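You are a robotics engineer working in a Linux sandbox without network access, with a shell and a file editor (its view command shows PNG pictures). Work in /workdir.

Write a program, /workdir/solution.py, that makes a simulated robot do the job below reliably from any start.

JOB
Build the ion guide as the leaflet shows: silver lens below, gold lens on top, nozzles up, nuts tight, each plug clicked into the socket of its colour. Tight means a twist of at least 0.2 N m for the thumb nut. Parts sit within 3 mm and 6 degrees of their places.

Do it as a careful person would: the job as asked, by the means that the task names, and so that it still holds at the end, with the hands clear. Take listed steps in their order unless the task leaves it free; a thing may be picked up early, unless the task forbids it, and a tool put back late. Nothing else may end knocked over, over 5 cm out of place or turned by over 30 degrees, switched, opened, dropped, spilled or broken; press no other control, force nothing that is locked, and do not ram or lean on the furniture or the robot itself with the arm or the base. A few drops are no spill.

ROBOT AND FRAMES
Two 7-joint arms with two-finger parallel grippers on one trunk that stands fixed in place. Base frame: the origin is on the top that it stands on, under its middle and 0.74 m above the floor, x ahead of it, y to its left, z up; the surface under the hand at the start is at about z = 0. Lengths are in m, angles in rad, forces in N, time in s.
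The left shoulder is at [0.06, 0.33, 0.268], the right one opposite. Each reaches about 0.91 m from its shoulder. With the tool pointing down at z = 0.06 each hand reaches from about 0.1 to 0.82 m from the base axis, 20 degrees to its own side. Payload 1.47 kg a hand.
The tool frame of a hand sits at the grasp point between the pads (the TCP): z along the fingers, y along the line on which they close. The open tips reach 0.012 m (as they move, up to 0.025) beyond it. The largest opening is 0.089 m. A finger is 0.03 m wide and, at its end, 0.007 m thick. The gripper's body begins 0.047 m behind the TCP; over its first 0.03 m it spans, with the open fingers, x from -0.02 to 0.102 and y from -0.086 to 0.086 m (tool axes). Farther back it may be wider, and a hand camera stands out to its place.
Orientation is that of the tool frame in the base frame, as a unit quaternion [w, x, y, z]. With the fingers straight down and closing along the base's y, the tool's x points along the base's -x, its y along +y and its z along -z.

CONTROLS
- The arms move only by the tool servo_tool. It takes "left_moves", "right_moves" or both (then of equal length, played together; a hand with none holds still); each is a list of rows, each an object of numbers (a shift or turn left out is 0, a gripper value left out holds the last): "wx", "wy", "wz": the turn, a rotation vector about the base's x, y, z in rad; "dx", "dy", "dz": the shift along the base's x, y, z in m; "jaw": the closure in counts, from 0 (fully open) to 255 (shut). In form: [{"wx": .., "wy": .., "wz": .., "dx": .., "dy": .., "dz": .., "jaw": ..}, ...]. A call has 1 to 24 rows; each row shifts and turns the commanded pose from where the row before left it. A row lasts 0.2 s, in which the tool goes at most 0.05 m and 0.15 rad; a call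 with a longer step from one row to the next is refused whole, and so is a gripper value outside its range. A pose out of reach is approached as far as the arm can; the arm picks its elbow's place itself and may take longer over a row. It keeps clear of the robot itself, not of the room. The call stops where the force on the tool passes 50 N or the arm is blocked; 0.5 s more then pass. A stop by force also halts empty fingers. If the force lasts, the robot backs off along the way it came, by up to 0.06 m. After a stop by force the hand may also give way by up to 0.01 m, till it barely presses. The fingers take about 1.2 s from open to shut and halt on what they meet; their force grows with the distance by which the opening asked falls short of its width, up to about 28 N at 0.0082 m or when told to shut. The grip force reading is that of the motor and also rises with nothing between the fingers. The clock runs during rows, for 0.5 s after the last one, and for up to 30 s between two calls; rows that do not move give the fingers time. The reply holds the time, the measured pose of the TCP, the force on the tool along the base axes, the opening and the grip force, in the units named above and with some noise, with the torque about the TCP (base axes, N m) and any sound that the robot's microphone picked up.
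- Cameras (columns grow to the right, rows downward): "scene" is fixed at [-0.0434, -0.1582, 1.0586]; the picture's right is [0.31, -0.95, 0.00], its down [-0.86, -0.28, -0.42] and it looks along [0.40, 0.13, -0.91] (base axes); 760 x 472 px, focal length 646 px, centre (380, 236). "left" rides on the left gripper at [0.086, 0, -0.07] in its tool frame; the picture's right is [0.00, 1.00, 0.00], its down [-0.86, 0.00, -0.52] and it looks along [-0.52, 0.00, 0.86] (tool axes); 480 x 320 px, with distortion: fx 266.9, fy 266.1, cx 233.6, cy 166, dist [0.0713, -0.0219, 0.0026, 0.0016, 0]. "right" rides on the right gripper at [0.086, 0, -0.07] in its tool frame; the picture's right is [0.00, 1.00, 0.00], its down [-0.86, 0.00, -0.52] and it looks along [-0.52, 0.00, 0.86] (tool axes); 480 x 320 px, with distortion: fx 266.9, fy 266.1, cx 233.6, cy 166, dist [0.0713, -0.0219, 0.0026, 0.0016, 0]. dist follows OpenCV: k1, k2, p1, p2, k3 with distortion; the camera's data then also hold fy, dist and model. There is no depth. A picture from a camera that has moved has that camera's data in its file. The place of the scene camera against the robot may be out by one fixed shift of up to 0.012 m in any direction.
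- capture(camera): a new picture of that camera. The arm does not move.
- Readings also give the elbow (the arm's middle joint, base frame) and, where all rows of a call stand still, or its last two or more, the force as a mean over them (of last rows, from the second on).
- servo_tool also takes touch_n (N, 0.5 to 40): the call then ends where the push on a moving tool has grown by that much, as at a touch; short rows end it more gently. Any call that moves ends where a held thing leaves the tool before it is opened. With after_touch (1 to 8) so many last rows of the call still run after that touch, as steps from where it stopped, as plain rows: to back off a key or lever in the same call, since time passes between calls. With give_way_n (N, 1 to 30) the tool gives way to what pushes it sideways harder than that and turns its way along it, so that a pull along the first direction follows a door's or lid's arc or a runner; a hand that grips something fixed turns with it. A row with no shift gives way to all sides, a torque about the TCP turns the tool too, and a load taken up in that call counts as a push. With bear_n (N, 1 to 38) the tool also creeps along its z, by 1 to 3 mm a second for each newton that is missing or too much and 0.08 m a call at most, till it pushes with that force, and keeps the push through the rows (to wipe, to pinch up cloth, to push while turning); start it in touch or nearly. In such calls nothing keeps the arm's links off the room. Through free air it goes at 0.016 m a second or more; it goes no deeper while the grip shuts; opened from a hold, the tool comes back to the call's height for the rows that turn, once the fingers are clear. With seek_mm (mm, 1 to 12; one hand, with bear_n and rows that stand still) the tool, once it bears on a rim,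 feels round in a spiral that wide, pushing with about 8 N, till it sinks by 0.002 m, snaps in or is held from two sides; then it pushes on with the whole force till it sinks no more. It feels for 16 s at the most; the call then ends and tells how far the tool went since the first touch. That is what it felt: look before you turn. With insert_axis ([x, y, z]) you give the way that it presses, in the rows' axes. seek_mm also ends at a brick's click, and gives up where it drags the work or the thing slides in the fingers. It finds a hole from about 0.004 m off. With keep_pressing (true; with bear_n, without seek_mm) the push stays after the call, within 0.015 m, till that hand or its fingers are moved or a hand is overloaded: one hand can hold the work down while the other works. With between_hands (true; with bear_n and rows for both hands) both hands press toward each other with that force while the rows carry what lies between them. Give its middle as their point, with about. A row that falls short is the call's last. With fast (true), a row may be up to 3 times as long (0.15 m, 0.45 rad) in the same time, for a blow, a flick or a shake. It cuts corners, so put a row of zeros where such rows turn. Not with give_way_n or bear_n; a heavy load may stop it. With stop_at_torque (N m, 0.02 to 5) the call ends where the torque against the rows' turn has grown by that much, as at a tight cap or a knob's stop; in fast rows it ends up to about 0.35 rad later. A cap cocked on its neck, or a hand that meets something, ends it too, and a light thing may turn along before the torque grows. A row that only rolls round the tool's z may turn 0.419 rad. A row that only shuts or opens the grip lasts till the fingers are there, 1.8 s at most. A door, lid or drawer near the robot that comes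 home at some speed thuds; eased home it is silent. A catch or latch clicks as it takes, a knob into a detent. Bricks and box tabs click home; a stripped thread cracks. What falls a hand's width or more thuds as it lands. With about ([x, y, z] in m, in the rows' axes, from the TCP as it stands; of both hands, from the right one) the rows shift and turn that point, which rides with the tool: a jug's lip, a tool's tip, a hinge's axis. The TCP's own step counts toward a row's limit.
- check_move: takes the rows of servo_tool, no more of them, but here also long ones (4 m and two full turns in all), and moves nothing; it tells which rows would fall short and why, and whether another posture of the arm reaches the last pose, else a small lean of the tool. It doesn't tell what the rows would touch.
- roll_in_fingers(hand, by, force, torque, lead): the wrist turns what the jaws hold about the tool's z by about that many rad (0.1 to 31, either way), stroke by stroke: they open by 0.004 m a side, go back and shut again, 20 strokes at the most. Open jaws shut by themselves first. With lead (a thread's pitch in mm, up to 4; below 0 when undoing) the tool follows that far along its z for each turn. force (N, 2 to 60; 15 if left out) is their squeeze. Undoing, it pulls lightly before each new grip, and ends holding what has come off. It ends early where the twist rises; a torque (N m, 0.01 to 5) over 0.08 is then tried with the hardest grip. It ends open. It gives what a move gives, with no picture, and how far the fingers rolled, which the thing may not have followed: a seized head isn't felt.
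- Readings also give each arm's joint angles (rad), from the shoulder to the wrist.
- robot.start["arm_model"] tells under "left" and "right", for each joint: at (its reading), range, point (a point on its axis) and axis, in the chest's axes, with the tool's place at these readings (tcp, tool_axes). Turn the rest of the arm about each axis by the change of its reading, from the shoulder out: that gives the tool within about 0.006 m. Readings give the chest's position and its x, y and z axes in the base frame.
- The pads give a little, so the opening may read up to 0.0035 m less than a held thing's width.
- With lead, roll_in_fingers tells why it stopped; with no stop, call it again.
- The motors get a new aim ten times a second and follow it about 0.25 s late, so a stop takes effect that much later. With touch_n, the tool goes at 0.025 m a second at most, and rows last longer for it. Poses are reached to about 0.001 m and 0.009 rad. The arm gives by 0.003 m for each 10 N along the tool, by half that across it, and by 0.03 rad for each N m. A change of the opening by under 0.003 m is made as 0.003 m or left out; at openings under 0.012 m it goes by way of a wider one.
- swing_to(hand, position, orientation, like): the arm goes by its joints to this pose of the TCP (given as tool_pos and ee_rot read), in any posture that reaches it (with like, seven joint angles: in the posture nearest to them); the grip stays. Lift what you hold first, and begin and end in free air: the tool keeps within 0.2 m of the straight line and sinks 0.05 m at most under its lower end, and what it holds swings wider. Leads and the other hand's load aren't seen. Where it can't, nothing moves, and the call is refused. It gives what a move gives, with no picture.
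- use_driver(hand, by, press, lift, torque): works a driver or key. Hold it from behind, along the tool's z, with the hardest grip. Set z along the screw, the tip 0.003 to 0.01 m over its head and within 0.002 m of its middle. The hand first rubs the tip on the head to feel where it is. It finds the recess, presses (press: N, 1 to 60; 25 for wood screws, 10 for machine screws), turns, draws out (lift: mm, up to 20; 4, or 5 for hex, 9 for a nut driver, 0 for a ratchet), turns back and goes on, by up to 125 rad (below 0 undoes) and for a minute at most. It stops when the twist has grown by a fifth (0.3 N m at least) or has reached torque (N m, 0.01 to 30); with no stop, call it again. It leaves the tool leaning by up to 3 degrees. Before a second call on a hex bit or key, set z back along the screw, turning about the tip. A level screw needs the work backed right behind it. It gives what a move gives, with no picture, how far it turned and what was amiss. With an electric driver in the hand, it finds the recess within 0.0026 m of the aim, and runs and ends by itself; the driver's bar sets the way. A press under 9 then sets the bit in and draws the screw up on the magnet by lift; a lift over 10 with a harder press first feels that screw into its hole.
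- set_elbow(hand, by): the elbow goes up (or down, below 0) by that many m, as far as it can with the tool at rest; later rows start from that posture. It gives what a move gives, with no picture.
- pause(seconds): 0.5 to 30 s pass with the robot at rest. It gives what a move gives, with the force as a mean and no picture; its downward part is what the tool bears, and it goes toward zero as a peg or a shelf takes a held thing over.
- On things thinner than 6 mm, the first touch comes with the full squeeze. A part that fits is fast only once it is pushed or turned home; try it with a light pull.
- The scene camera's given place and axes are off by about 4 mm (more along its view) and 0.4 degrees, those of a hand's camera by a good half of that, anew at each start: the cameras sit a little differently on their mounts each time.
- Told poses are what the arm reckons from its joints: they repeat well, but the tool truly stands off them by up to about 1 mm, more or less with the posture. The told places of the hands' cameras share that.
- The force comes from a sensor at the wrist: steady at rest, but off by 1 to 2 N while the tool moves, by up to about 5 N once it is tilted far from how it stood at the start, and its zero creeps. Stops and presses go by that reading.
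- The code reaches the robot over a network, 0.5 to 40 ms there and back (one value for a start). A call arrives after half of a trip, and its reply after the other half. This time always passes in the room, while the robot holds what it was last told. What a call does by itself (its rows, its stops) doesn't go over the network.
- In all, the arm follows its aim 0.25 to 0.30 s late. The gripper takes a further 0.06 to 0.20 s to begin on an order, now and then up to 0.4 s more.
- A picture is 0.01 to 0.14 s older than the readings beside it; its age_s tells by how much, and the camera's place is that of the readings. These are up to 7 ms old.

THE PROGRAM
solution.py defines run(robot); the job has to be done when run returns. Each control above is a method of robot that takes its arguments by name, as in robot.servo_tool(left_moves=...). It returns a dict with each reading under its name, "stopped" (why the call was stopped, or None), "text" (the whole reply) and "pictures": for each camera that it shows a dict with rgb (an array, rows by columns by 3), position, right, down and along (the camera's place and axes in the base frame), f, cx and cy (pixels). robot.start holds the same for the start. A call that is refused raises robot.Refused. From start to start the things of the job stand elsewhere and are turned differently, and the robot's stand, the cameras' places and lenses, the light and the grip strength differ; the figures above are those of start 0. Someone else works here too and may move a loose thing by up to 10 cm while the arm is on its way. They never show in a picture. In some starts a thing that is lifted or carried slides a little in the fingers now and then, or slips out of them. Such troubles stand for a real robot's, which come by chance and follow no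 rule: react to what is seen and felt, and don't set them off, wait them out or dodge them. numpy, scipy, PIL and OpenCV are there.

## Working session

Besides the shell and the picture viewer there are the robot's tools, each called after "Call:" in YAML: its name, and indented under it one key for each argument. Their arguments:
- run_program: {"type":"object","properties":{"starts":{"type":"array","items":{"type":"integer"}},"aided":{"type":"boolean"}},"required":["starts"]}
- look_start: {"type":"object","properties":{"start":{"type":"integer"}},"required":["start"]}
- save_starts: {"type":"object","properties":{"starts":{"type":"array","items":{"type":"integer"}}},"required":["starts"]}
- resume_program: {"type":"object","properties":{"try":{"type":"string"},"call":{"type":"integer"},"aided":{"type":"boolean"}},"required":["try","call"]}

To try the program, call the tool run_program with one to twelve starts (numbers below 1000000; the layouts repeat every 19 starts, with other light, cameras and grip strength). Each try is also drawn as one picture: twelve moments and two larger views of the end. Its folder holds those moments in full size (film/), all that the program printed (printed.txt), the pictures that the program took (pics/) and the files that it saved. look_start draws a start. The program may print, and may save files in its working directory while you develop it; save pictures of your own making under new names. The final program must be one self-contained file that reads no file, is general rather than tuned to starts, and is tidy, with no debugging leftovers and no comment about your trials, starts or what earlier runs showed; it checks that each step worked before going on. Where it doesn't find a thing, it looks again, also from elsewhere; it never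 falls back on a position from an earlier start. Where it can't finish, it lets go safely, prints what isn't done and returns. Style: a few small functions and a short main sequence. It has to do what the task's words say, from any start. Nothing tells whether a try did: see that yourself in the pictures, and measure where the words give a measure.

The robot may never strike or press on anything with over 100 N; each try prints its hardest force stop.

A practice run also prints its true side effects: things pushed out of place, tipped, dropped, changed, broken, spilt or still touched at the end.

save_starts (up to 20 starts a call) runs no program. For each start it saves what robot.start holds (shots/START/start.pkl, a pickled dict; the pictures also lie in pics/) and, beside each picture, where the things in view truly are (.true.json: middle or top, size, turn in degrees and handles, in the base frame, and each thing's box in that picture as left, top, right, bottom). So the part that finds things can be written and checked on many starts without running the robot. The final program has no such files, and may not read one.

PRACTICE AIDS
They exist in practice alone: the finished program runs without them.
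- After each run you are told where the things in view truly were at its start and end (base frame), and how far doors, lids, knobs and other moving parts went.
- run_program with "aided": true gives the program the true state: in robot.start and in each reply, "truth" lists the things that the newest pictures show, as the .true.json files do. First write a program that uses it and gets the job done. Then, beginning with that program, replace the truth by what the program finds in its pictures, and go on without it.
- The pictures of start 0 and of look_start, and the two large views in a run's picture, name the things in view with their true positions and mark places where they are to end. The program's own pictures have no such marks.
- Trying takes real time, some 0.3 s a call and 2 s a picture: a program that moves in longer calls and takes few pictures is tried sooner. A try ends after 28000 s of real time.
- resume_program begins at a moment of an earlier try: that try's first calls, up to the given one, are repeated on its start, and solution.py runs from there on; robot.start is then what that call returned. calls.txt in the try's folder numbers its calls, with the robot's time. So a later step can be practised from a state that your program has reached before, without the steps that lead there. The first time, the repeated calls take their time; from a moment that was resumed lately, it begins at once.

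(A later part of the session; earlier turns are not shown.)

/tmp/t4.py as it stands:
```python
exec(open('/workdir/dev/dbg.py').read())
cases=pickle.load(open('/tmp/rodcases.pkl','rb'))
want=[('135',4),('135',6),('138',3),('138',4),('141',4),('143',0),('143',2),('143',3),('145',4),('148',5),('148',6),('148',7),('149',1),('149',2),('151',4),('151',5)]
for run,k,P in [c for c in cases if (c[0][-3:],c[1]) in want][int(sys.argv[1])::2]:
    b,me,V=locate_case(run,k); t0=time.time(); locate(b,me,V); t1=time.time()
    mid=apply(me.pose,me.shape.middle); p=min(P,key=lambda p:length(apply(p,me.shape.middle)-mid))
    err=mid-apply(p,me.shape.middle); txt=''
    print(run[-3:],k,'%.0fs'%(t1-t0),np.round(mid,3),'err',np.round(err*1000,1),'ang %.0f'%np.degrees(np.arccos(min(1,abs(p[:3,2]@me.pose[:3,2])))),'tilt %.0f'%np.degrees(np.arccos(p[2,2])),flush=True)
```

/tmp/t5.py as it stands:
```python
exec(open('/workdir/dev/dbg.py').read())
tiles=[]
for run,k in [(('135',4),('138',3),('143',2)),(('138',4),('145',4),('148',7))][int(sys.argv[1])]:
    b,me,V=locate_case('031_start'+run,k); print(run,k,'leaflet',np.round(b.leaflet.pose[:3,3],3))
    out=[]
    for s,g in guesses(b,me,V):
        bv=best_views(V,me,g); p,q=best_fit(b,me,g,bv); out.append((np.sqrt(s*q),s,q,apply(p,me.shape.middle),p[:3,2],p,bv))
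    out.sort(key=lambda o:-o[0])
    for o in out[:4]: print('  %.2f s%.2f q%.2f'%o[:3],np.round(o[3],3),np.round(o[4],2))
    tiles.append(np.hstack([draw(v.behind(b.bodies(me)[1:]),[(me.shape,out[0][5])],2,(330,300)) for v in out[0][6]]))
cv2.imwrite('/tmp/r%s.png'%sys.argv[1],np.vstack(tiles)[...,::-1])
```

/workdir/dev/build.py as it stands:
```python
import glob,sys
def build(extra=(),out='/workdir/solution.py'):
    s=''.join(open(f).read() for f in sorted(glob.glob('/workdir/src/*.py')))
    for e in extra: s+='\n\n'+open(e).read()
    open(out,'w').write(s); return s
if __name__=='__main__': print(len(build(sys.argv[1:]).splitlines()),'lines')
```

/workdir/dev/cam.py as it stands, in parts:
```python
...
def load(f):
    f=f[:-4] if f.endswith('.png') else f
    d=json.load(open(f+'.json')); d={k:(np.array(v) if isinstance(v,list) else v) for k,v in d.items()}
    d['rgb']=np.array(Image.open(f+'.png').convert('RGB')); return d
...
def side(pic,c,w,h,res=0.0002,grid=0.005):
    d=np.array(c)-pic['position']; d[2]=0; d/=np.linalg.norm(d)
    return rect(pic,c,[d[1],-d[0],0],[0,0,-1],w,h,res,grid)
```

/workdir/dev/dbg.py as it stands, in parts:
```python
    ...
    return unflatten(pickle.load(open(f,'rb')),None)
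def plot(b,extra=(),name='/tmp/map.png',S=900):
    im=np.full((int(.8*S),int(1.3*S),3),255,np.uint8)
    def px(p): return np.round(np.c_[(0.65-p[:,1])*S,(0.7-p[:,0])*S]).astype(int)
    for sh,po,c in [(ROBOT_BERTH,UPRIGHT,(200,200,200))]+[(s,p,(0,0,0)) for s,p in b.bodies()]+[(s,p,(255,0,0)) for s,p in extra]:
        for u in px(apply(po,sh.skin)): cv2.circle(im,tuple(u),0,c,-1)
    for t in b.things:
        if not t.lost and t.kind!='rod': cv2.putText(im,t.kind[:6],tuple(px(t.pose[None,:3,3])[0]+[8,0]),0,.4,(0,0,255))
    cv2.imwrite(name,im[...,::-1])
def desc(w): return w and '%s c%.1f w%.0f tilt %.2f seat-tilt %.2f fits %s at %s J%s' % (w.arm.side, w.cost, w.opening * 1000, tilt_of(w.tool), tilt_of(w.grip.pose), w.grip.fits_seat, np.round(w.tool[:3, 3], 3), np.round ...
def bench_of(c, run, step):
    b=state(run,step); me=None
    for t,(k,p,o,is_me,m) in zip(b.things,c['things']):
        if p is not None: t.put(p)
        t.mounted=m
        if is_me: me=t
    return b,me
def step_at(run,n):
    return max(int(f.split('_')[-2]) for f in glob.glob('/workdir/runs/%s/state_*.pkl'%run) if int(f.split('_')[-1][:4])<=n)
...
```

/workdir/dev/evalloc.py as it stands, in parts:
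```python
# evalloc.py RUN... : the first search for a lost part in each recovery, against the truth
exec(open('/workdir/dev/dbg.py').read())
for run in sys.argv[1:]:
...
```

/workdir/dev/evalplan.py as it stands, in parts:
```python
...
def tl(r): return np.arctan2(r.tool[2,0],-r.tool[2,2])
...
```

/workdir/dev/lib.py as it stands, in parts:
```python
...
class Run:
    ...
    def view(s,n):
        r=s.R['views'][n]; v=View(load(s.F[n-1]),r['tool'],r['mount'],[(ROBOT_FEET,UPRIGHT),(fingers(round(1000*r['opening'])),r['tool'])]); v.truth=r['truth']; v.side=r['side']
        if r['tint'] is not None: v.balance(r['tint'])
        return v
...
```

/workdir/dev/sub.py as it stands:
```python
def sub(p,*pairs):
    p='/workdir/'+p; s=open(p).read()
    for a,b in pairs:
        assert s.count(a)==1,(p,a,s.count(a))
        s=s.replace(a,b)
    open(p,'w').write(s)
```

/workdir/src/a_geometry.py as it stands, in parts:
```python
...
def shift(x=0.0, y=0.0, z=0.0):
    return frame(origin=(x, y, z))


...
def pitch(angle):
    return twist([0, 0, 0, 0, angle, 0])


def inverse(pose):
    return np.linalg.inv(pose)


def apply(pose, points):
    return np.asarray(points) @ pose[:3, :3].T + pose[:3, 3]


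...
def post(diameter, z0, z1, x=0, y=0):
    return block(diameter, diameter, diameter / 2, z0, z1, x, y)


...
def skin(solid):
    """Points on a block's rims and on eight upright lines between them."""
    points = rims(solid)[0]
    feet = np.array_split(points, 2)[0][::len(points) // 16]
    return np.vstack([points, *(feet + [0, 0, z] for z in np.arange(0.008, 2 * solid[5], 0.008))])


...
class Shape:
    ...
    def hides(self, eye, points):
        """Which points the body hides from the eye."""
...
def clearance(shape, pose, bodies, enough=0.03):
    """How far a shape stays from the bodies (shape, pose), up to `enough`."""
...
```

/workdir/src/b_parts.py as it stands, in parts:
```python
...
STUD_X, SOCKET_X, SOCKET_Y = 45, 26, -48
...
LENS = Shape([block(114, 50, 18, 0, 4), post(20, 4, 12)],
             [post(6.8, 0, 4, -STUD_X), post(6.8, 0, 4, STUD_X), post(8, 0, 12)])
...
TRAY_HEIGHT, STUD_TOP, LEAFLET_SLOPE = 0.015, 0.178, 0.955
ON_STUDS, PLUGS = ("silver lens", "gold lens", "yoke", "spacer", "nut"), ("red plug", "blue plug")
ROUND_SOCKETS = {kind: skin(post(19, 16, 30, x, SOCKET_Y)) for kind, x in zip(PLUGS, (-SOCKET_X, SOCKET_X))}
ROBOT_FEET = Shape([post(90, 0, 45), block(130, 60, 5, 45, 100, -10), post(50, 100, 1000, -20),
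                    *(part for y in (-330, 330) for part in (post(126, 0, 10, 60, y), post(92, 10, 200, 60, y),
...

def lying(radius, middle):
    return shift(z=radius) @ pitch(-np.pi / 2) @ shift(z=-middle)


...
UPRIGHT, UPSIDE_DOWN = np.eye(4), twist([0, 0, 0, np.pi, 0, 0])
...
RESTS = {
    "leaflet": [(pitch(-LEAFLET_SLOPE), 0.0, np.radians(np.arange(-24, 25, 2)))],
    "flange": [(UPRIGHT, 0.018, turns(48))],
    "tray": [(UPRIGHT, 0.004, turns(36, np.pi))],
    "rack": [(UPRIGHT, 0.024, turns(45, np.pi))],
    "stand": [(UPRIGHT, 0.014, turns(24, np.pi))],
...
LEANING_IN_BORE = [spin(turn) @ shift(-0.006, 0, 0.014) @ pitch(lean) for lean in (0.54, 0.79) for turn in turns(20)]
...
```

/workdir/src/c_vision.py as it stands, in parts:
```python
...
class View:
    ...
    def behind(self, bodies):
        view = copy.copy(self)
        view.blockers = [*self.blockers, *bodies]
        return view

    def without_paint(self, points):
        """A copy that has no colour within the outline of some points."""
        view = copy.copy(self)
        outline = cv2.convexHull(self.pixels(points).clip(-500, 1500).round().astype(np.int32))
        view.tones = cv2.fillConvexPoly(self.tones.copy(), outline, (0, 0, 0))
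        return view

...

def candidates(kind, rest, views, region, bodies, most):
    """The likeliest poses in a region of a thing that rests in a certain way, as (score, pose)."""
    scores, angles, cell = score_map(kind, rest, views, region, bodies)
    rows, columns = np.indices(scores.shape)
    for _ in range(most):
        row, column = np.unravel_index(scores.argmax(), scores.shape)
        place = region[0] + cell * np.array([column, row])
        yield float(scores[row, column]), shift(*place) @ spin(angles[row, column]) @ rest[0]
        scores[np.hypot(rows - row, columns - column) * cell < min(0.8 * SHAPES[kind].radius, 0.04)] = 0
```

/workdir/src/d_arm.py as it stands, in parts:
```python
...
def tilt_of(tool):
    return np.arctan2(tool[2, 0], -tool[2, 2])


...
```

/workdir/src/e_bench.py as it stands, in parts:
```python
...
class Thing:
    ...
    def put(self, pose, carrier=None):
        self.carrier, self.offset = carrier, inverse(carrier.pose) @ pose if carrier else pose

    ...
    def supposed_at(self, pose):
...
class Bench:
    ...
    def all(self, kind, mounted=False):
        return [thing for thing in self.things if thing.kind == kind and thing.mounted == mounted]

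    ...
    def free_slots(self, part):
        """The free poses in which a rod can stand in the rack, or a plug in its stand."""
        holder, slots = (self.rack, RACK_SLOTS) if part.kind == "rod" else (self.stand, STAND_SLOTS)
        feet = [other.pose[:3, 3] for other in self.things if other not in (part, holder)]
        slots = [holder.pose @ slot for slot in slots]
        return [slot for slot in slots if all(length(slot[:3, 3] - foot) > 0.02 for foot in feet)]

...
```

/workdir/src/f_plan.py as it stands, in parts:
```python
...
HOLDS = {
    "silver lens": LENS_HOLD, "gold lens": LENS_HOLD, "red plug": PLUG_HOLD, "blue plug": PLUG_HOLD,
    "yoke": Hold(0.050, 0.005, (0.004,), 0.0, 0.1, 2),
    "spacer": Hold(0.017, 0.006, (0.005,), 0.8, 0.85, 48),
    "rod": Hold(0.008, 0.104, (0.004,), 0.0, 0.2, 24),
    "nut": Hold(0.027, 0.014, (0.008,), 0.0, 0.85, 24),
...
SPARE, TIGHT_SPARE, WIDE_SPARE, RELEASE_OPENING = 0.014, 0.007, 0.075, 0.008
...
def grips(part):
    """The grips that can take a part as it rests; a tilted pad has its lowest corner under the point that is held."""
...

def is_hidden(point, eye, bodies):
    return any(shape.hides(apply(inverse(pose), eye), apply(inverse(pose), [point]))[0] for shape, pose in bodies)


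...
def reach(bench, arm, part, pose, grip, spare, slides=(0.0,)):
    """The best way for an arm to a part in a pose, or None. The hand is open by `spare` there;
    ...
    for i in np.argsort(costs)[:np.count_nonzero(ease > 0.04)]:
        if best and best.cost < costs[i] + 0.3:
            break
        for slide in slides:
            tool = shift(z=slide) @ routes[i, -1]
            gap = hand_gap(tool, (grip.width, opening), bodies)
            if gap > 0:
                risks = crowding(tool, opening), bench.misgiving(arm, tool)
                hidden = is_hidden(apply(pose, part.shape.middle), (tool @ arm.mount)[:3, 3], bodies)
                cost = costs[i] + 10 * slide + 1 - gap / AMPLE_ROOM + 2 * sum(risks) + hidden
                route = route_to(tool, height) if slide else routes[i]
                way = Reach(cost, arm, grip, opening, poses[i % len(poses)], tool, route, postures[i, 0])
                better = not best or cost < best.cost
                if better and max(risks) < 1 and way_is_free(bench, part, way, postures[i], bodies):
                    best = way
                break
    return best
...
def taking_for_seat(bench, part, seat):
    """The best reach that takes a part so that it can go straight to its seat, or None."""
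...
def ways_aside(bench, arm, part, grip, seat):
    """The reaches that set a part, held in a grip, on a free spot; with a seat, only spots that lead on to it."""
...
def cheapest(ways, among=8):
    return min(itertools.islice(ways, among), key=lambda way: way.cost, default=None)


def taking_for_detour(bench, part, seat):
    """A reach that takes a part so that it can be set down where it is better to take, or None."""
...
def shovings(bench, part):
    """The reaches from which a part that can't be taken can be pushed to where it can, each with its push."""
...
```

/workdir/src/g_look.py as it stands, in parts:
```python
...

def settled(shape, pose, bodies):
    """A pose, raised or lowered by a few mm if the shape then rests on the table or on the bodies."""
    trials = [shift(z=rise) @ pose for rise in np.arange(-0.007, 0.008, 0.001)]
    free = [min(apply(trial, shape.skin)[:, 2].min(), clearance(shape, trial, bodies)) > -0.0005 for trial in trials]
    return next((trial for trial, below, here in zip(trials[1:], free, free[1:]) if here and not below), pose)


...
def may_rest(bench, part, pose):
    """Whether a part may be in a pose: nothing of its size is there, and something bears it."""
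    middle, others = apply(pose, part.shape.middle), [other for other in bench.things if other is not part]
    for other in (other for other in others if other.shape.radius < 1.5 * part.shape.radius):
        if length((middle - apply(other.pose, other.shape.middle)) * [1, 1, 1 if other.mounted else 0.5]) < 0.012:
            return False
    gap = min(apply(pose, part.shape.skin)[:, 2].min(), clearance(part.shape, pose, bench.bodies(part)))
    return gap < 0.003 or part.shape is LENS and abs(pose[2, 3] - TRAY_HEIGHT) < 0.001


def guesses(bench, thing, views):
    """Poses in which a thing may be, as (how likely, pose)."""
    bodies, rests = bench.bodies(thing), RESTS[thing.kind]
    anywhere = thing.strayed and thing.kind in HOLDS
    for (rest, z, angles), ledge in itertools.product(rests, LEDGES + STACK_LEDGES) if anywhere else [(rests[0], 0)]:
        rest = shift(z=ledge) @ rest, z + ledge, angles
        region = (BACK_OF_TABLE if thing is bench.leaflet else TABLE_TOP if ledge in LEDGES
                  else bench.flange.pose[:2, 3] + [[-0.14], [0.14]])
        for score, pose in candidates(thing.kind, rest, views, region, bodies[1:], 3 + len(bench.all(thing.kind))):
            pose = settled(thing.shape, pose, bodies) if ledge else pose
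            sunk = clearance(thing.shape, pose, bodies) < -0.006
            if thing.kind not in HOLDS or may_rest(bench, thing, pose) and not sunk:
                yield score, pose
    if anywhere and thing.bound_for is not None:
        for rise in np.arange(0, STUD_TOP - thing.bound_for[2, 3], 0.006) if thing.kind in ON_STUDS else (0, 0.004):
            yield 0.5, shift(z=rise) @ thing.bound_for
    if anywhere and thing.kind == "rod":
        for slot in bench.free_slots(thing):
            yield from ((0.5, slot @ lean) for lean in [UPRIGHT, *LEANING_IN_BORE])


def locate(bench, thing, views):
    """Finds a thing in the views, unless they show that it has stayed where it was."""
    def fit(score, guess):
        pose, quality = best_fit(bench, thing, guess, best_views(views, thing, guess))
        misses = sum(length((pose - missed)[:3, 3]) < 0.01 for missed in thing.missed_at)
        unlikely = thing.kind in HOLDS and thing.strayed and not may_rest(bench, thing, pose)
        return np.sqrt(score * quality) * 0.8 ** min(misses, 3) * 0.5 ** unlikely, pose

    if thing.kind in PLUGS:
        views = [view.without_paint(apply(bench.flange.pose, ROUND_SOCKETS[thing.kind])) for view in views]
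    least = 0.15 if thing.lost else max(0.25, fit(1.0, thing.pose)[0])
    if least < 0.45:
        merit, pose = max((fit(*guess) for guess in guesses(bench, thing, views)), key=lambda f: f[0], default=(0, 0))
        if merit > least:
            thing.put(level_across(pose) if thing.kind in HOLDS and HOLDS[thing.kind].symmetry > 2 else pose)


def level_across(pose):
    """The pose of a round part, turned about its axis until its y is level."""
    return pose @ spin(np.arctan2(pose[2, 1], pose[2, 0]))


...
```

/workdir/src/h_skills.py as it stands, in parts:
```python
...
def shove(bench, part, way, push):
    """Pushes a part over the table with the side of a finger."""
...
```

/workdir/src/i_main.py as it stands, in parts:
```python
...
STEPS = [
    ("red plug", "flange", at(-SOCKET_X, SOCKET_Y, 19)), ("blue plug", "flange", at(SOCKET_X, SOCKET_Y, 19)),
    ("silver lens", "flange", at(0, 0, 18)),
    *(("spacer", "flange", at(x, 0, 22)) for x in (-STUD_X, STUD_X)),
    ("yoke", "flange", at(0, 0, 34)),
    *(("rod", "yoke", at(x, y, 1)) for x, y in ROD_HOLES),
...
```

View /tmp/r.png

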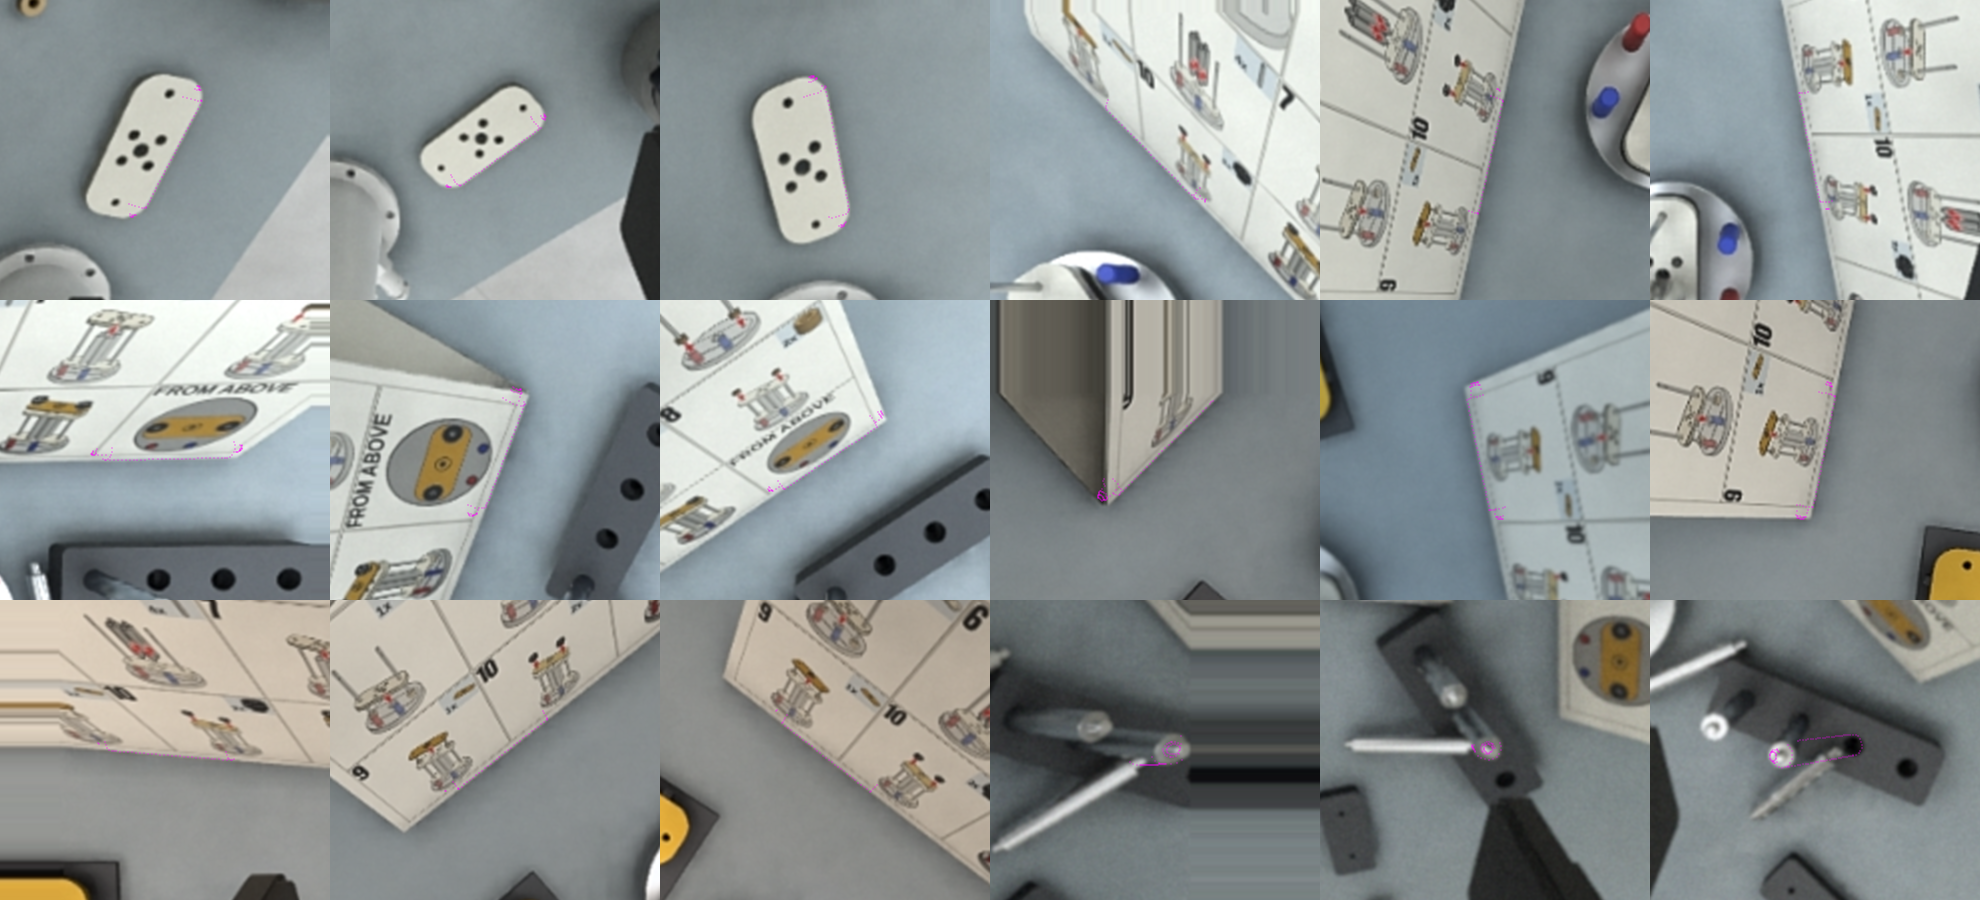

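```bash
cd /workdir && cat > /tmp/e2.py <<'E'
exec(open('/workdir/dev/sub.py').read())
sub('src/f_plan.py',
('''def is_hidden(point, eye, bodies):
    return any(shape.hides(apply(inverse(pose), eye), apply(inverse(pose), [point]))[0] for shape, pose in bodies)
''','''def hidden_share(points, eye, bodies):
    """The share of some points that the bodies hide from the eye."""
    hidden = [shape.hides(apply(inverse(pose), eye), apply(inverse(pose), points)) for shape, pose in bodies]
    return np.any(hidden, 0).mean()
'''),
('''is_hidden(apply(pose, part.shape.middle), (tool''','''hidden_share(apply(pose, [part.shape.middle]), (tool'''))
sub('src/g_look.py',
('''def guesses(bench, thing, views):
''','''def restings(bench, thing, pose, ledge):
    """The poses near a level one, found on a ledge, in which a thing can be: not sunk into others, nor under them."""
    if thing.kind not in HOLDS:
        return [pose]
    bodies, middle = bench.bodies(thing), thing.shape.middle
    if hidden_share(apply(pose, thing.shape.skin[::3]), apply(pose, middle) + [0, 0, 1], bodies) > 0.4:
        return []
    slopes = (0, 0.2, -0.2, 0.38, -0.38) if ledge and thing.kind == "rod" else (0,)
    poses = [pose @ shift(*middle) @ pitch(slope) @ shift(*-middle) for slope in slopes]
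    poses = [settled(thing.shape, pose, bodies) if ledge else pose for pose in poses]
    return [pose for pose in poses if may_rest(bench, thing, pose) and gap_under(thing.shape, pose, bodies) > -0.006]


def guesses(bench, thing, views):
'''),
('''        for score, pose in candidates(thing.kind, rest, views, region, bodies[1:], 3 + len(bench.all(thing.kind))):
            pose = settled(thing.shape, pose, bodies) if ledge else pose
            sunk = clearance(thing.shape, pose, bodies) < -0.006
            if thing.kind not in HOLDS or may_rest(bench, thing, pose) and not sunk:
                yield score, pose
''','''        found = ((score, near) for score, pose in candidates(thing.kind, rest, views, region, bodies[1:])
                 for near in restings(bench, thing, pose, ledge))
        yield from itertools.islice(found, 3 + len(bench.all(thing.kind)))
'''),
('''        for slot in bench.free_slots(thing):
            yield from ((0.5, slot @ lean) for lean in [UPRIGHT, *LEANING_IN_BORE])
''','''        for slot, lean in itertools.product(bench.free_slots(thing), [UPRIGHT, *LEANING_IN_BORE]):
            if clearance(thing.shape, slot @ lean, bench.bodies(thing, bench.rack)) > -0.003:
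                yield 0.5, slot @ lean
'''),
('''def settled(shape, pose, bodies):
''','''def gap_under(shape, pose, bodies):
    return min(apply(pose, shape.skin)[:, 2].min(), clearance(shape, pose, bodies))


def settled(shape, pose, bodies):
'''),
('''    free = [min(apply(trial, shape.skin)[:, 2].min(), clearance(shape, trial, bodies)) > -0.0005 for trial in trials]
''','''    free = [gap_under(shape, trial, bodies) > -0.0005 for trial in trials]
'''),
('''    gap = min(apply(pose, part.shape.skin)[:, 2].min(), clearance(part.shape, pose, bench.bodies(part)))
    return gap < 0.003 or part.shape is LENS and abs(pose[2, 3] - TRAY_HEIGHT) < 0.001
''','''    on_tray = part.shape is LENS and abs(pose[2, 3] - TRAY_HEIGHT) < 0.001
    return on_tray or gap_under(part.shape, pose, bench.bodies(part)) < 0.003
'''))
sub('src/c_vision.py',
('''def candidates(kind, rest, views, region, bodies, most):''','''def candidates(kind, rest, views, region, bodies, most=14):'''))
E
python /tmp/e2.py && python dev/build.py && (OMP_NUM_THREADS=1 python /tmp/t4.py 0 & OMP_NUM_THREADS=1 python /tmp/t4.py 1; wait)
```

```text
1672 lines
135 4 32s [ 0.317 -0.055  0.008] err [-1.7 -1.2  0.1] ang 2 tilt 90
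135 6 37s [0.396 0.016 0.022] err [-0.1  0.8  0.2] ang 3 tilt 109
138 3 30s [ 0.473 -0.306  0.008] err [138.9 -86.   -0.1] ang 77 tilt 90
138 4 29s [ 0.477 -0.058  0.008] err [ 112.9 -381.     0. ] ang 19 tilt 90
141 4 18s [0.632 0.281 0.03 ] err [212.5 337.8  22. ] ang 30 tilt 90
143 0 18s [ 0.469 -0.089  0.008] err [-3.2 -7.3  0.1] ang 1 tilt 90
143 2 22s [ 0.501 -0.017  0.002] err [140.3 325.4 -24.4] ang 84 tilt 114
143 3 22s [ 0.501 -0.035  0.008] err [139.8 307.3 -17.8] ang 83 tilt 114
148 5 20s [ 0.5   -0.237  0.004] err [136.6  90.7 -19. ] ang 73 tilt 111
145 4 31s [0.497 0.002 0.008] err [103.7 190.2   0.1] ang 70 tilt 90
148 7 22s [ 0.498 -0.292  0.008] err [135.1  35.9 -15. ] ang 74 tilt 111
148 6 17s [ 0.502 -0.149  0.006] err [138.7 179.4 -17. ] ang 73 tilt 111
149 2 22s [ 0.36  -0.254  0.011] err [-1.8  3.   3.3] ang 5 tilt 90
149 1 23s [ 0.361 -0.256  0.008] err [-0.7  0.9 -0. ] ang 0 tilt 90
151 4 22s [ 0.443 -0.058  0.008] err [ 0.  -0.4 -0. ] ang 0 tilt 90
151 5 34s [ 0.443 -0.058  0.008] err [ 0.3 -0.1 -0. ] ang 0 tilt 90
```

```bash
cd /workdir && cat > /tmp/e3.py <<'E'
exec(open('/workdir/dev/sub.py').read())
sub('src/g_look.py',
('''    if hidden_share(apply(pose, thing.shape.skin[::3]), apply(pose, middle) + [0, 0, 1], bodies) > 0.4:
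        return []
''',''),
('''in which a thing can be: not sunk into others, nor under them.''','''in which a thing can be without being sunk into others.'''),
('''    """Whether a part may be in a pose: nothing of its size is there, and something bears it."""
''','''    """Whether a part may be in a pose: nothing of its size is there, little covers it, and something bears it."""
'''),
('''    on_tray = part.shape is LENS and abs(pose[2, 3] - TRAY_HEIGHT) < 0.001
    return on_tray or gap_under(part.shape, pose, bench.bodies(part)) < 0.003
''','''    bodies, on_tray = bench.bodies(part), part.shape is LENS and abs(pose[2, 3] - TRAY_HEIGHT) < 0.001
    covered = hidden_share(apply(pose, part.shape.skin), middle + [0, 0, 1], bodies)
    return covered < 0.45 and (on_tray or gap_under(part.shape, pose, bodies) < 0.003)
'''))
E
python /tmp/e3.py && python dev/build.py && sed -i "s/\[(('135',4),('138',3),('143',2)),(('138',4),('145',4),('148',7))\]/[(('141',4),('138',3),('143',2)),(('148',5),('145',4),('148',7))]/; s/out.append((np.sqrt(s\*q),/out.append((np.sqrt(s*q)*(.5+.5*may_rest(b,me,p)),/" /tmp/t5.py && (OMP_NUM_THREADS=1 python /tmp/t5.py 0 >/tmp/o0 & OMP_NUM_THREADS=1 python /tmp/t5.py 1 >/tmp/o1; wait); cat /tmp/o0 /tmp/o1; python -c "
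import cv2,numpy as np
cv2.imwrite('/tmp/r.png',np.hstack([cv2.imread('/tmp/r0.png'),cv2.imread('/tmp/r1.png')]))"
```

```text
1671 lines
141 4 leaflet [ 0.485  0.058 -0.   ]
  0.51 s0.45 q0.59 [0.632 0.281 0.03 ] [-0.97 -0.13  0.2 ]
  0.51 s0.59 q0.44 [ 0.42  -0.059  0.008] [ 0.94 -0.35 -0.  ]
  0.48 s0.45 q0.52 [0.631 0.281 0.03 ] [-0.92 -0.13  0.37]
  0.48 s0.45 q0.51 [0.629 0.28  0.03 ] [-0.99 -0.12 -0.  ]
138 3 leaflet [ 0.466 -0.158 -0.   ]
  0.43 s0.50 q0.37 [ 0.373 -0.408  0.063] [-0.02 -0.51  0.86]
  0.40 s0.43 q0.38 [ 0.335 -0.22   0.008] [-0.98 -0.18 -0.  ]
  0.39 s0.50 q0.30 [ 0.373 -0.363  0.063] [-0.    0.51  0.86]
  0.38 s0.40 q0.36 [ 0.475 -0.169  0.019] [-0.03 -0.98  0.2 ]
143 2 leaflet [ 0.496 -0.132  0.   ]
  0.44 s0.41 q0.48 [0.5   0.027 0.025] [ 0.02 -0.98 -0.2 ]
  0.43 s0.43 q0.44 [ 0.502 -0.281  0.012] [ 0.04 -0.99 -0.16]
  0.41 s0.43 q0.40 [ 0.501 -0.284  0.014] [-0.01 -1.   -0.  ]
  0.40 s0.41 q0.40 [0.499 0.028 0.025] [-0.01 -0.98  0.2 ]
148 5 leaflet [ 0.492 -0.142 -0.   ]
  0.48 s0.41 q0.55 [0.505 0.022 0.016] [-0.01 -1.   -0.07]
  0.45 s0.41 q0.49 [0.505 0.023 0.017] [-0.03 -1.    0.07]
  0.44 s0.41 q0.48 [0.504 0.019 0.021] [-0.05 -0.95  0.32]
  0.44 s0.41 q0.46 [0.504 0.023 0.021] [-0.02 -1.   -0.  ]
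145 4 leaflet [ 0.49  -0.161  0.   ]
  0.45 s0.50 q0.41 [ 0.402 -0.245  0.063] [-0.28  0.43  0.86]
  0.43 s0.62 q0.30 [ 0.394 -0.188  0.008] [-0.94 -0.35  0.  ]
  0.42 s0.46 q0.39 [0.636 0.071 0.03 ] [-0.96 -0.18  0.2 ]
  0.41 s0.50 q0.34 [ 0.294 -0.096  0.085] [-0.02 -0.01  1.  ]
148 7 leaflet [ 0.492 -0.142 -0.   ]
  0.47 s0.57 q0.38 [ 0.364 -0.198  0.017] [ 0.9  -0.38 -0.2 ]
  0.45 s0.57 q0.35 [ 0.365 -0.201  0.024] [ 0.85 -0.38 -0.37]
  0.43 s0.40 q0.45 [0.503 0.022 0.021] [-0.02 -1.    0.  ]
  0.42 s0.57 q0.31 [ 0.363 -0.201  0.016] [ 0.91 -0.37  0.2 ]
```

View /tmp/r.png

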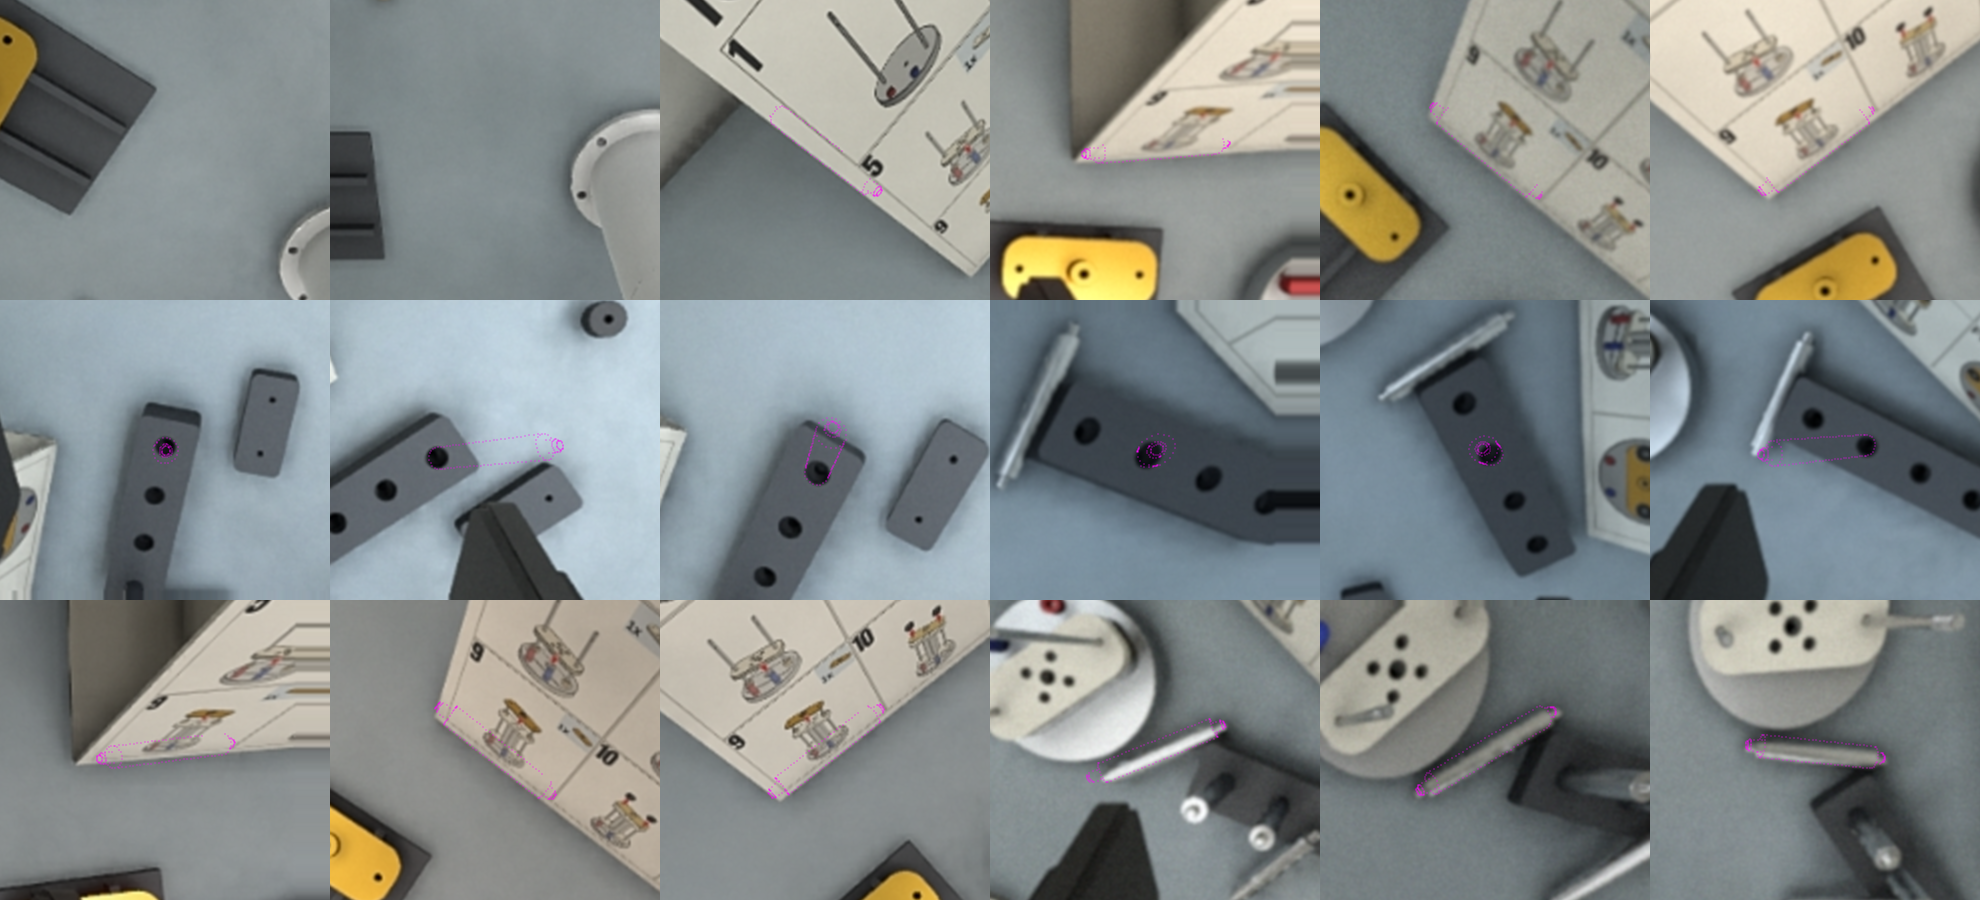

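```bash
cd /workdir && cat > /tmp/e4.py <<'E'
exec(open('/workdir/dev/sub.py').read())
sub('src/b_parts.py',
('''ROUND_SOCKETS = {kind: skin(post(19, 16, 30, x, SOCKET_Y)) for kind, x in zip(PLUGS, (-SOCKET_X, SOCKET_X))}
''',''),
('''def lying(radius, middle):
''','''# The things that have the colour of a part, and points round that colour on them.
LOOKALIKES = {
    "red plug": ("flange", skin(post(19, 16, 30, -SOCKET_X, SOCKET_Y))),
    "blue plug": ("flange", skin(post(19, 16, 30, SOCKET_X, SOCKET_Y))),
    "rod": ("leaflet", np.mgrid[-6:330:25j, -216:216:33j, 0:1].reshape(3, -1).T / 1000),
}


def lying(radius, middle):
'''))
sub('src/c_vision.py',
('''        view = copy.copy(self)
        outline = cv2.convexHull(self.pixels(points).clip(-500, 1500).round().astype(np.int32))
        view.tones = cv2.fillConvexPoly(self.tones.copy(), outline, (0, 0, 0))
        return view
''','''        view, pixels = copy.copy(self), self.pixels(points)
        pixels = pixels[(np.abs(pixels - self.centre) < 0.7 * self.size).all(1)].round().astype(np.int32)
        if len(pixels):
            view.tones = cv2.fillConvexPoly(self.tones.copy(), cv2.convexHull(pixels), (0, 0, 0))
        return view
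'''))
sub('src/g_look.py',
('''    if thing.kind in PLUGS:
        views = [view.without_paint(apply(bench.flange.pose, ROUND_SOCKETS[thing.kind])) for view in views]
''','''    if thing.kind in LOOKALIKES:
        kind, points = LOOKALIKES[thing.kind]
        views = [view.without_paint(apply(bench.all(kind)[0].pose, points)) for view in views]
'''),
('''                yield 0.5, slot @ lean
''','''                yield 0.4 if lean is UPRIGHT else 0.3, slot @ lean
'''),
('''        return np.sqrt(score * quality) * 0.8 ** min(misses, 3) * 0.5 ** unlikely, pose
''','''        askew = thing.kind == "rod" and 0.1 < abs(pose[2, 2]) < 0.7
        return np.sqrt(score * quality) * 0.8 ** min(misses, 3) * 0.5 ** unlikely * 0.88 ** askew, pose
'''))
E
python /tmp/e4.py && python dev/build.py && (OMP_NUM_THREADS=1 python /tmp/t4.py 0 & OMP_NUM_THREADS=1 python /tmp/t4.py 1; wait)
```

```text
1681 lines
135 4 33s [ 0.317 -0.055  0.008] err [-1.7 -1.2  0.1] ang 2 tilt 90
135 6 41s [ 0.317 -0.055  0.008] err [-1.8 -0.8  0. ] ang 2 tilt 90
138 3 36s [ 0.335 -0.22   0.008] err [ 0.8 -0.3 -0. ] ang 2 tilt 90
138 4 32s [0.364 0.324 0.008] err [-0.4  0.8 -0. ] ang 1 tilt 90
141 4 20s [ 0.42  -0.059  0.008] err [-0.4 -1.6  0. ] ang 1 tilt 90
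143 0 21s [ 0.469 -0.089  0.008] err [-3.2 -7.3  0.1] ang 1 tilt 90
143 2 24s [ 0.335 -0.09   0.025] err [-25.7 252.   -1. ] ang 85 tilt 114
143 3 26s [ 0.401 -0.343  0.055] err [40.3 -0.6 28.8] ang 67 tilt 114
148 5 20s [ 0.362 -0.327  0.027] err [-1.2  0.5  4. ] ang 23 tilt 111
145 4 41s [ 0.394 -0.188  0.008] err [ 0.9 -0.4 -0. ] ang 0 tilt 90
148 7 27s [ 0.362 -0.202  0.008] err [-1.9  0.4 -0. ] ang 2 tilt 90
148 6 20s [ 0.357 -0.141  0.025] err [ -6.3 187.4   2. ] ang 35 tilt 111
149 2 19s [ 0.36  -0.254  0.011] err [-1.8  3.   3.3] ang 5 tilt 90
149 1 25s [ 0.361 -0.256  0.008] err [-0.7  0.9 -0. ] ang 0 tilt 90
151 4 20s [ 0.443 -0.058  0.008] err [ 0.  -0.4 -0. ] ang 0 tilt 90
151 5 38s [ 0.443 -0.058  0.008] err [ 0.3 -0.1 -0. ] ang 0 tilt 90
```

```bash
cd /workdir && cat >> dev/dbg.py <<'E'
def seat_of(b,step):
    kind,a,s=STEPS[step]; return b.all(a,mounted=a!='flange')[0].pose@s
def plan_chain(b,p,seat):
    txt=''
    for _ in range(5):
        b.plans={}; t0=time.time()
        w=taking_for_seat(b,p,seat)
        if w: return txt+'SEAT(%s)'%desc(w)
        w=taking_for_detour(b,p,seat)
        if w:
            l=cheapest(ways_aside(b,w.arm,p,w.grip,seat)) or cheapest(ways_aside(b,w.arm,p,w.grip,None))
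            txt+='via(%s t%.1f c%.1f g%.1f at z%.0f to %s zz%.1f %.0fs) '%(w.arm.side[0],tl(w),w.cost,w.grip.cost,1000*w.grip.pose[2,3],np.round(l.pose[:2,3],2),l.pose[2,2],time.time()-t0); p.put(l.pose); p.detours+=1
            if 0.1<abs(l.pose[2,2])<.9: return txt+'TIP'
            continue
        ch=min(shovings(b,p),key=lambda c:c[0].cost,default=None)
        if not ch: return txt+'FAIL'
        txt+='shove(%s) '%np.round(ch[1][:2,3],2); p.put(ch[1]@p.pose); p.detours+=1
    return txt+'LONG'
E
cat > /tmp/t6.py <<'E'
exec(open('/workdir/dev/dbg.py').read())
cases=pickle.load(open('/tmp/rodcases.pkl','rb'))
want=[('135',4),('135',6),('138',3),('138',4),('141',4),('141',6),('143',0),('143',2),('145',4),('148',5),('148',7),('148',10),('149',1),('151',4),('151',5)]
for run,k,P in [c for c in cases if (c[0][-3:],c[1]) in want][int(sys.argv[1])::2]:
    c=[c for c in Run(run).calls if c['name']=='locate'][k]; st=step_at(run,c['n'])
    b,me=bench_of(c,run,st); me.strayed=True; me.put(level_across(P[0])); t0=time.time()
    print(run[-3:],k,st,np.round(apply(me.pose,me.shape.middle),3),plan_chain(b,me,seat_of(b,st)),'%.0fs'%(time.time()-t0),flush=True)
E
(OMP_NUM_THREADS=1 timeout 400 python /tmp/t6.py 0 & OMP_NUM_THREADS=1 timeout 400 python /tmp/t6.py 1; wait)
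```

```text
135 6 9 [0.396 0.015 0.022] via(l t1.0 c4.0 g2.9 at z80 to [ 0.4  -0.04] zz1.0 5s) SEAT(left c2.8 w22 tilt 0.00 seat-tilt -0.00 fits True at [ 0.398 -0.039  0.128] J[ 0.8  0.1 -0.   1.5  0.   1.6 -0. ]) 5s
138 4 8 [0.364 0.323 0.008] via(l t-0.7 c3.9 g2.9 at z79 to [ 0.37 -0.38] zz1.0 5s) SEAT(right c2.5 w22 tilt 0.00 seat-tilt -0.00 fits True at [ 0.373 -0.385  0.128] J[-0.2 -0.5  0.   2.1  0.   1.6  0.1]) 6s
135 4 8 [ 0.319 -0.054  0.008] via(l t-0.0 c5.0 g4.0 at z50 to [ 0.33 -0.05] zz0.0 7s) via(l t-0.6 c5.0 g3.0 at z78 to [ 0.39 -0.13] zz1.0 4s) SEAT(right c2.8 w22 tilt 0.00 seat-tilt -0.00 fits True at [ 0.393 -0.131  0.128] J[ 0.5 -0.3  0.   1.9  0.   1.5  0.1]) 12s
141 6 9 [ 0.47  -0.052  0.008] via(r t-0.0 c5.1 g4.0 at z25 to [0.22 0.05] zz0.0 7s) via(l t-0.7 c4.0 g2.9 at z79 to [ 0.36 -0.08] zz1.0 5s) SEAT(right c2.9 w22 tilt -0.00 seat-tilt -0.00 fits True at [ 0.362 -0.081  0.128] J[ 0.7 -0.3 -0.   1.9 -0.   1.5 -0.1]) 12s
138 3 8 [ 0.334 -0.22   0.008] via(l t0.3 c6.8 g4.3 at z26 to [0.45 0.35] zz0.0 11s) via(l t0.8 c3.9 g2.8 at z82 to [ 0.37 -0.38] zz1.0 4s) SEAT(right c2.5 w22 tilt 0.00 seat-tilt -0.00 fits True at [ 0.373 -0.385  0.128] J[-0.2 -0.5  0.   2.1  0.   1.6  0.1]) 16s
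141 4 6 [ 0.42  -0.057  0.008] via(r t-0.0 c5.0 g4.0 at z25 to [0.22 0.05] zz0.0 9s) via(l t-0.7 c4.0 g2.9 at z79 to [ 0.4  -0.21] zz1.0 3s) SEAT(right c1.9 w22 tilt -0.00 seat-tilt -0.00 fits True at [ 0.399 -0.214  0.128] J[ 0.3 -0.4  0.   2.   0.   1.6  0.1]) 12s
143 0 6 [ 0.472 -0.082  0.008] via(r t-0.0 c5.5 g4.0 at z25 to [ 0.19 -0.1 ] zz0.0 8s) via(r t-0.6 c5.8 g3.0 at z78 to [ 0.4  -0.39] zz1.0 5s) SEAT(right c1.6 w22 tilt -0.00 seat-tilt -0.00 fits True at [ 0.4   -0.389  0.127] J[-0.2 -0.4  0.   2.   0.   1.6  0.1]) 13s
145 4 9 [ 0.393 -0.188  0.008] FAIL 27s
148 7 7 [ 0.364 -0.202  0.008] FAIL 21s
143 2 7 [ 0.361 -0.342  0.026] via(r t-0.3 c5.7 g3.7 at z65 to [ 0.29 -0.21] zz0.0 18s) via(r t-0.3 c4.8 g3.9 at z76 to [ 0.31 -0.23] zz0.0 10s) via(r t-0.3 c4.7 g3.9 at z76 to [ 0.31 -0.23] zz0.0 11s) shove([0.07 0.04]) shove([0.07 0.04]) LONG 84s
149 1 7 [ 0.362 -0.257  0.008] via(r t-0.6 c5.7 g3.2 at z93 to [ 0.4  -0.35] zz1.0 11s) SEAT(right c2.5 w22 tilt 0.00 seat-tilt -0.00 fits True at [ 0.399 -0.348  0.128] J[-0.  -0.4 -0.   2.  -0.   1.6 -0.1]) 12s
151 5 9 [ 0.326 -0.289  0.008] via(r t-0.3 c4.6 g3.9 at z76 to [0.19 0.13] zz0.0 7s) via(r t-0.3 c4.9 g3.9 at z76 to [0.19 0.13] zz0.0 6s) via(r t-0.3 c4.9 g3.9 at z76 to [0.19 0.13] zz0.0 5s) shove([ 0.04 -0.07]) shove([ 0.04 -0.07]) LONG 45s
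148 5 6 [ 0.363 -0.328  0.023] via(r t0.3 c8.3 g4.3 at z41 to [0.23 0.11] zz0.0 16s) via(r t-0.0 c4.7 g3.6 at z75 to [0.23 0.11] zz0.0 3s) via(r t-0.0 c4.7 g3.6 at z75 to [0.23 0.11] zz0.0 4s) shove([-0.04  0.07]) shove([ 0.04 -0.07]) LONG 55s
148 10 8 [ 0.428 -0.178  0.008] via(r t0.3 c5.5 g3.3 at z74 to [0.13 0.11] zz0.0 10s) via(r t0.8 c3.7 g2.8 at z82 to [ 0.4 -0.3] zz1.0 3s) SEAT(right c1.6 w22 tilt -0.00 seat-tilt -0.00 fits True at [ 0.402 -0.296  0.128] J[ 0.1 -0.4 -0.   2.  -0.   1.6 -0. ]) 14s
151 4 6 [ 0.443 -0.058  0.008] shove([0.   0.08]) via(l t0.8 c5.8 g3.0 at z97 to [0.38 0.35] zz0.0 8s) via(r t1.0 c4.2 g2.6 at z87 to [ 0.39 -0.44] zz1.0 2s) SEAT(right c1.6 w22 tilt 0.00 seat-tilt -0.00 fits True at [ 0.388 -0.435  0.128] J[-0.3 -0.4  0.   2.   0.   1.6  0.1]) 30s
```

```bash
cd /workdir && cat > /tmp/t7.py <<'E'
exec(open('/workdir/dev/dbg.py').read())
cases=pickle.load(open('/tmp/rodcases.pkl','rb'))
ims=[]
for run,k,P in [c for c in cases if (c[0][-3:],c[1]) in [('151',5),('148',5),('145',4),('148',7)]]:
    c=[c for c in Run(run).calls if c['name']=='locate'][k]; st=step_at(run,c['n'])
    b,me=bench_of(c,run,st); me.strayed=True; me.put(level_across(P[0])); plot(b); ims.append(cv2.imread('/tmp/map.png')[150:650,150:1050])
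    if k==5:
        me.put(shift(.19,.13)@RESTS['rod'][0][0]); S=b.free_slots(me); print(run,[np.round(s[:2,3],3) for s in S]); seat=seat_of(b,st)
        for s in S:
            with me.supposed_at(s): print(' onward',desc(taking_for_seat(b,me,seat)))
        for g in sorted(grips(me),key=lambda g:g.cost)[:12]:
            print('%.2f %.2f z%.0f'%(g.cost,tilt_of(g.pose),g.pose[2,3]*1000),[[bool(reach(b,a,me,s,g,RELEASE_OPENING)) for s in S] for a in b.arms],[bool(reach(b,a,me,me.pose,g,SPARE)) for a in b.arms])
cv2.imwrite('/tmp/map.png',np.vstack([np.hstack(ims[:2]),np.hstack(ims[2:])]))
E
OMP_NUM_THREADS=1 python /tmp/t7.py
```

```text
031_start148 [array([ 0.436, -0.381])]
 onward right c1.7 w22 tilt -0.00 seat-tilt -0.00 fits True at [ 0.436 -0.381  0.128] J[-0.1 -0.3  0.   1.9 -0.   1.5  0. ]
2.60 0.60 z87 [[False], [True]] [False, False]
2.60 -0.60 z87 [[False], [True]] [True, False]
2.77 0.77 z82 [[False], [True]] [False, False]
2.77 -0.77 z82 [[False], [True]] [True, False]
2.80 0.60 z102 [[False], [True]] [False, False]
2.80 -0.60 z102 [[False], [True]] [True, False]
2.89 0.89 z79 [[False], [True]] [True, False]
2.97 0.77 z97 [[True], [True]] [False, False]
2.97 0.97 z78 [[False], [True]] [True, False]
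2.97 -0.97 z78 [[False], [True]] [True, False]
2.97 -0.77 z97 [[False], [True]] [True, False]
3.09 0.89 z94 [[False], [True]] [True, False]
031_start151 [array([ 0.388, -0.435]), array([ 0.395, -0.39 ]), array([ 0.402, -0.344]), array([ 0.409, -0.299])]
 onward right c2.6 w22 tilt 0.00 seat-tilt -0.00 fits True at [ 0.388 -0.435  0.128] J[-0.3 -0.4  0.   2.   0.   1.6  0.1]
 onward right c2.6 w22 tilt 0.00 seat-tilt -0.00 fits True at [ 0.395 -0.39   0.128] J[-0.2 -0.4 -0.   2.  -0.   1.6 -0. ]
 onward right c2.6 w22 tilt 0.00 seat-tilt -0.00 fits True at [ 0.402 -0.344  0.128] J[-0.  -0.4  0.   2.   0.   1.6  0.1]
 onward right c2.6 w22 tilt 0.00 seat-tilt -0.00 fits True at [ 0.409 -0.299  0.128] J[ 0.1 -0.4 -0.   2.  -0.   1.6 -0. ]
2.60 0.60 z87 [[False, False, True, True], [True, True, True, True]] [False, False]
2.60 -0.60 z87 [[False, False, True, True], [True, True, True, True]] [True, False]
2.77 0.77 z82 [[True, True, True, True], [True, True, True, True]] [False, False]
2.77 -0.77 z82 [[False, True, True, True], [True, True, True, True]] [True, False]
2.80 0.60 z102 [[False, False, True, True], [True, True, True, True]] [False, False]
2.80 -0.60 z102 [[False, False, True, True], [True, True, True, True]] [True, False]
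2.89 0.89 z79 [[True, True, True, True], [True, True, True, True]] [True, False]
2.97 0.77 z97 [[True, True, True, True], [True, True, True, True]] [False, False]
2.97 0.97 z78 [[True, True, True, True], [True, True, True, True]] [True, False]
2.97 -0.97 z78 [[True, True, True, True], [True, True, True, True]] [True, False]
2.97 -0.77 z97 [[False, True, True, True], [True, True, True, True]] [True, False]
3.09 0.89 z94 [[True, True, True, True], [True, True, True, True]] [True, False]
```

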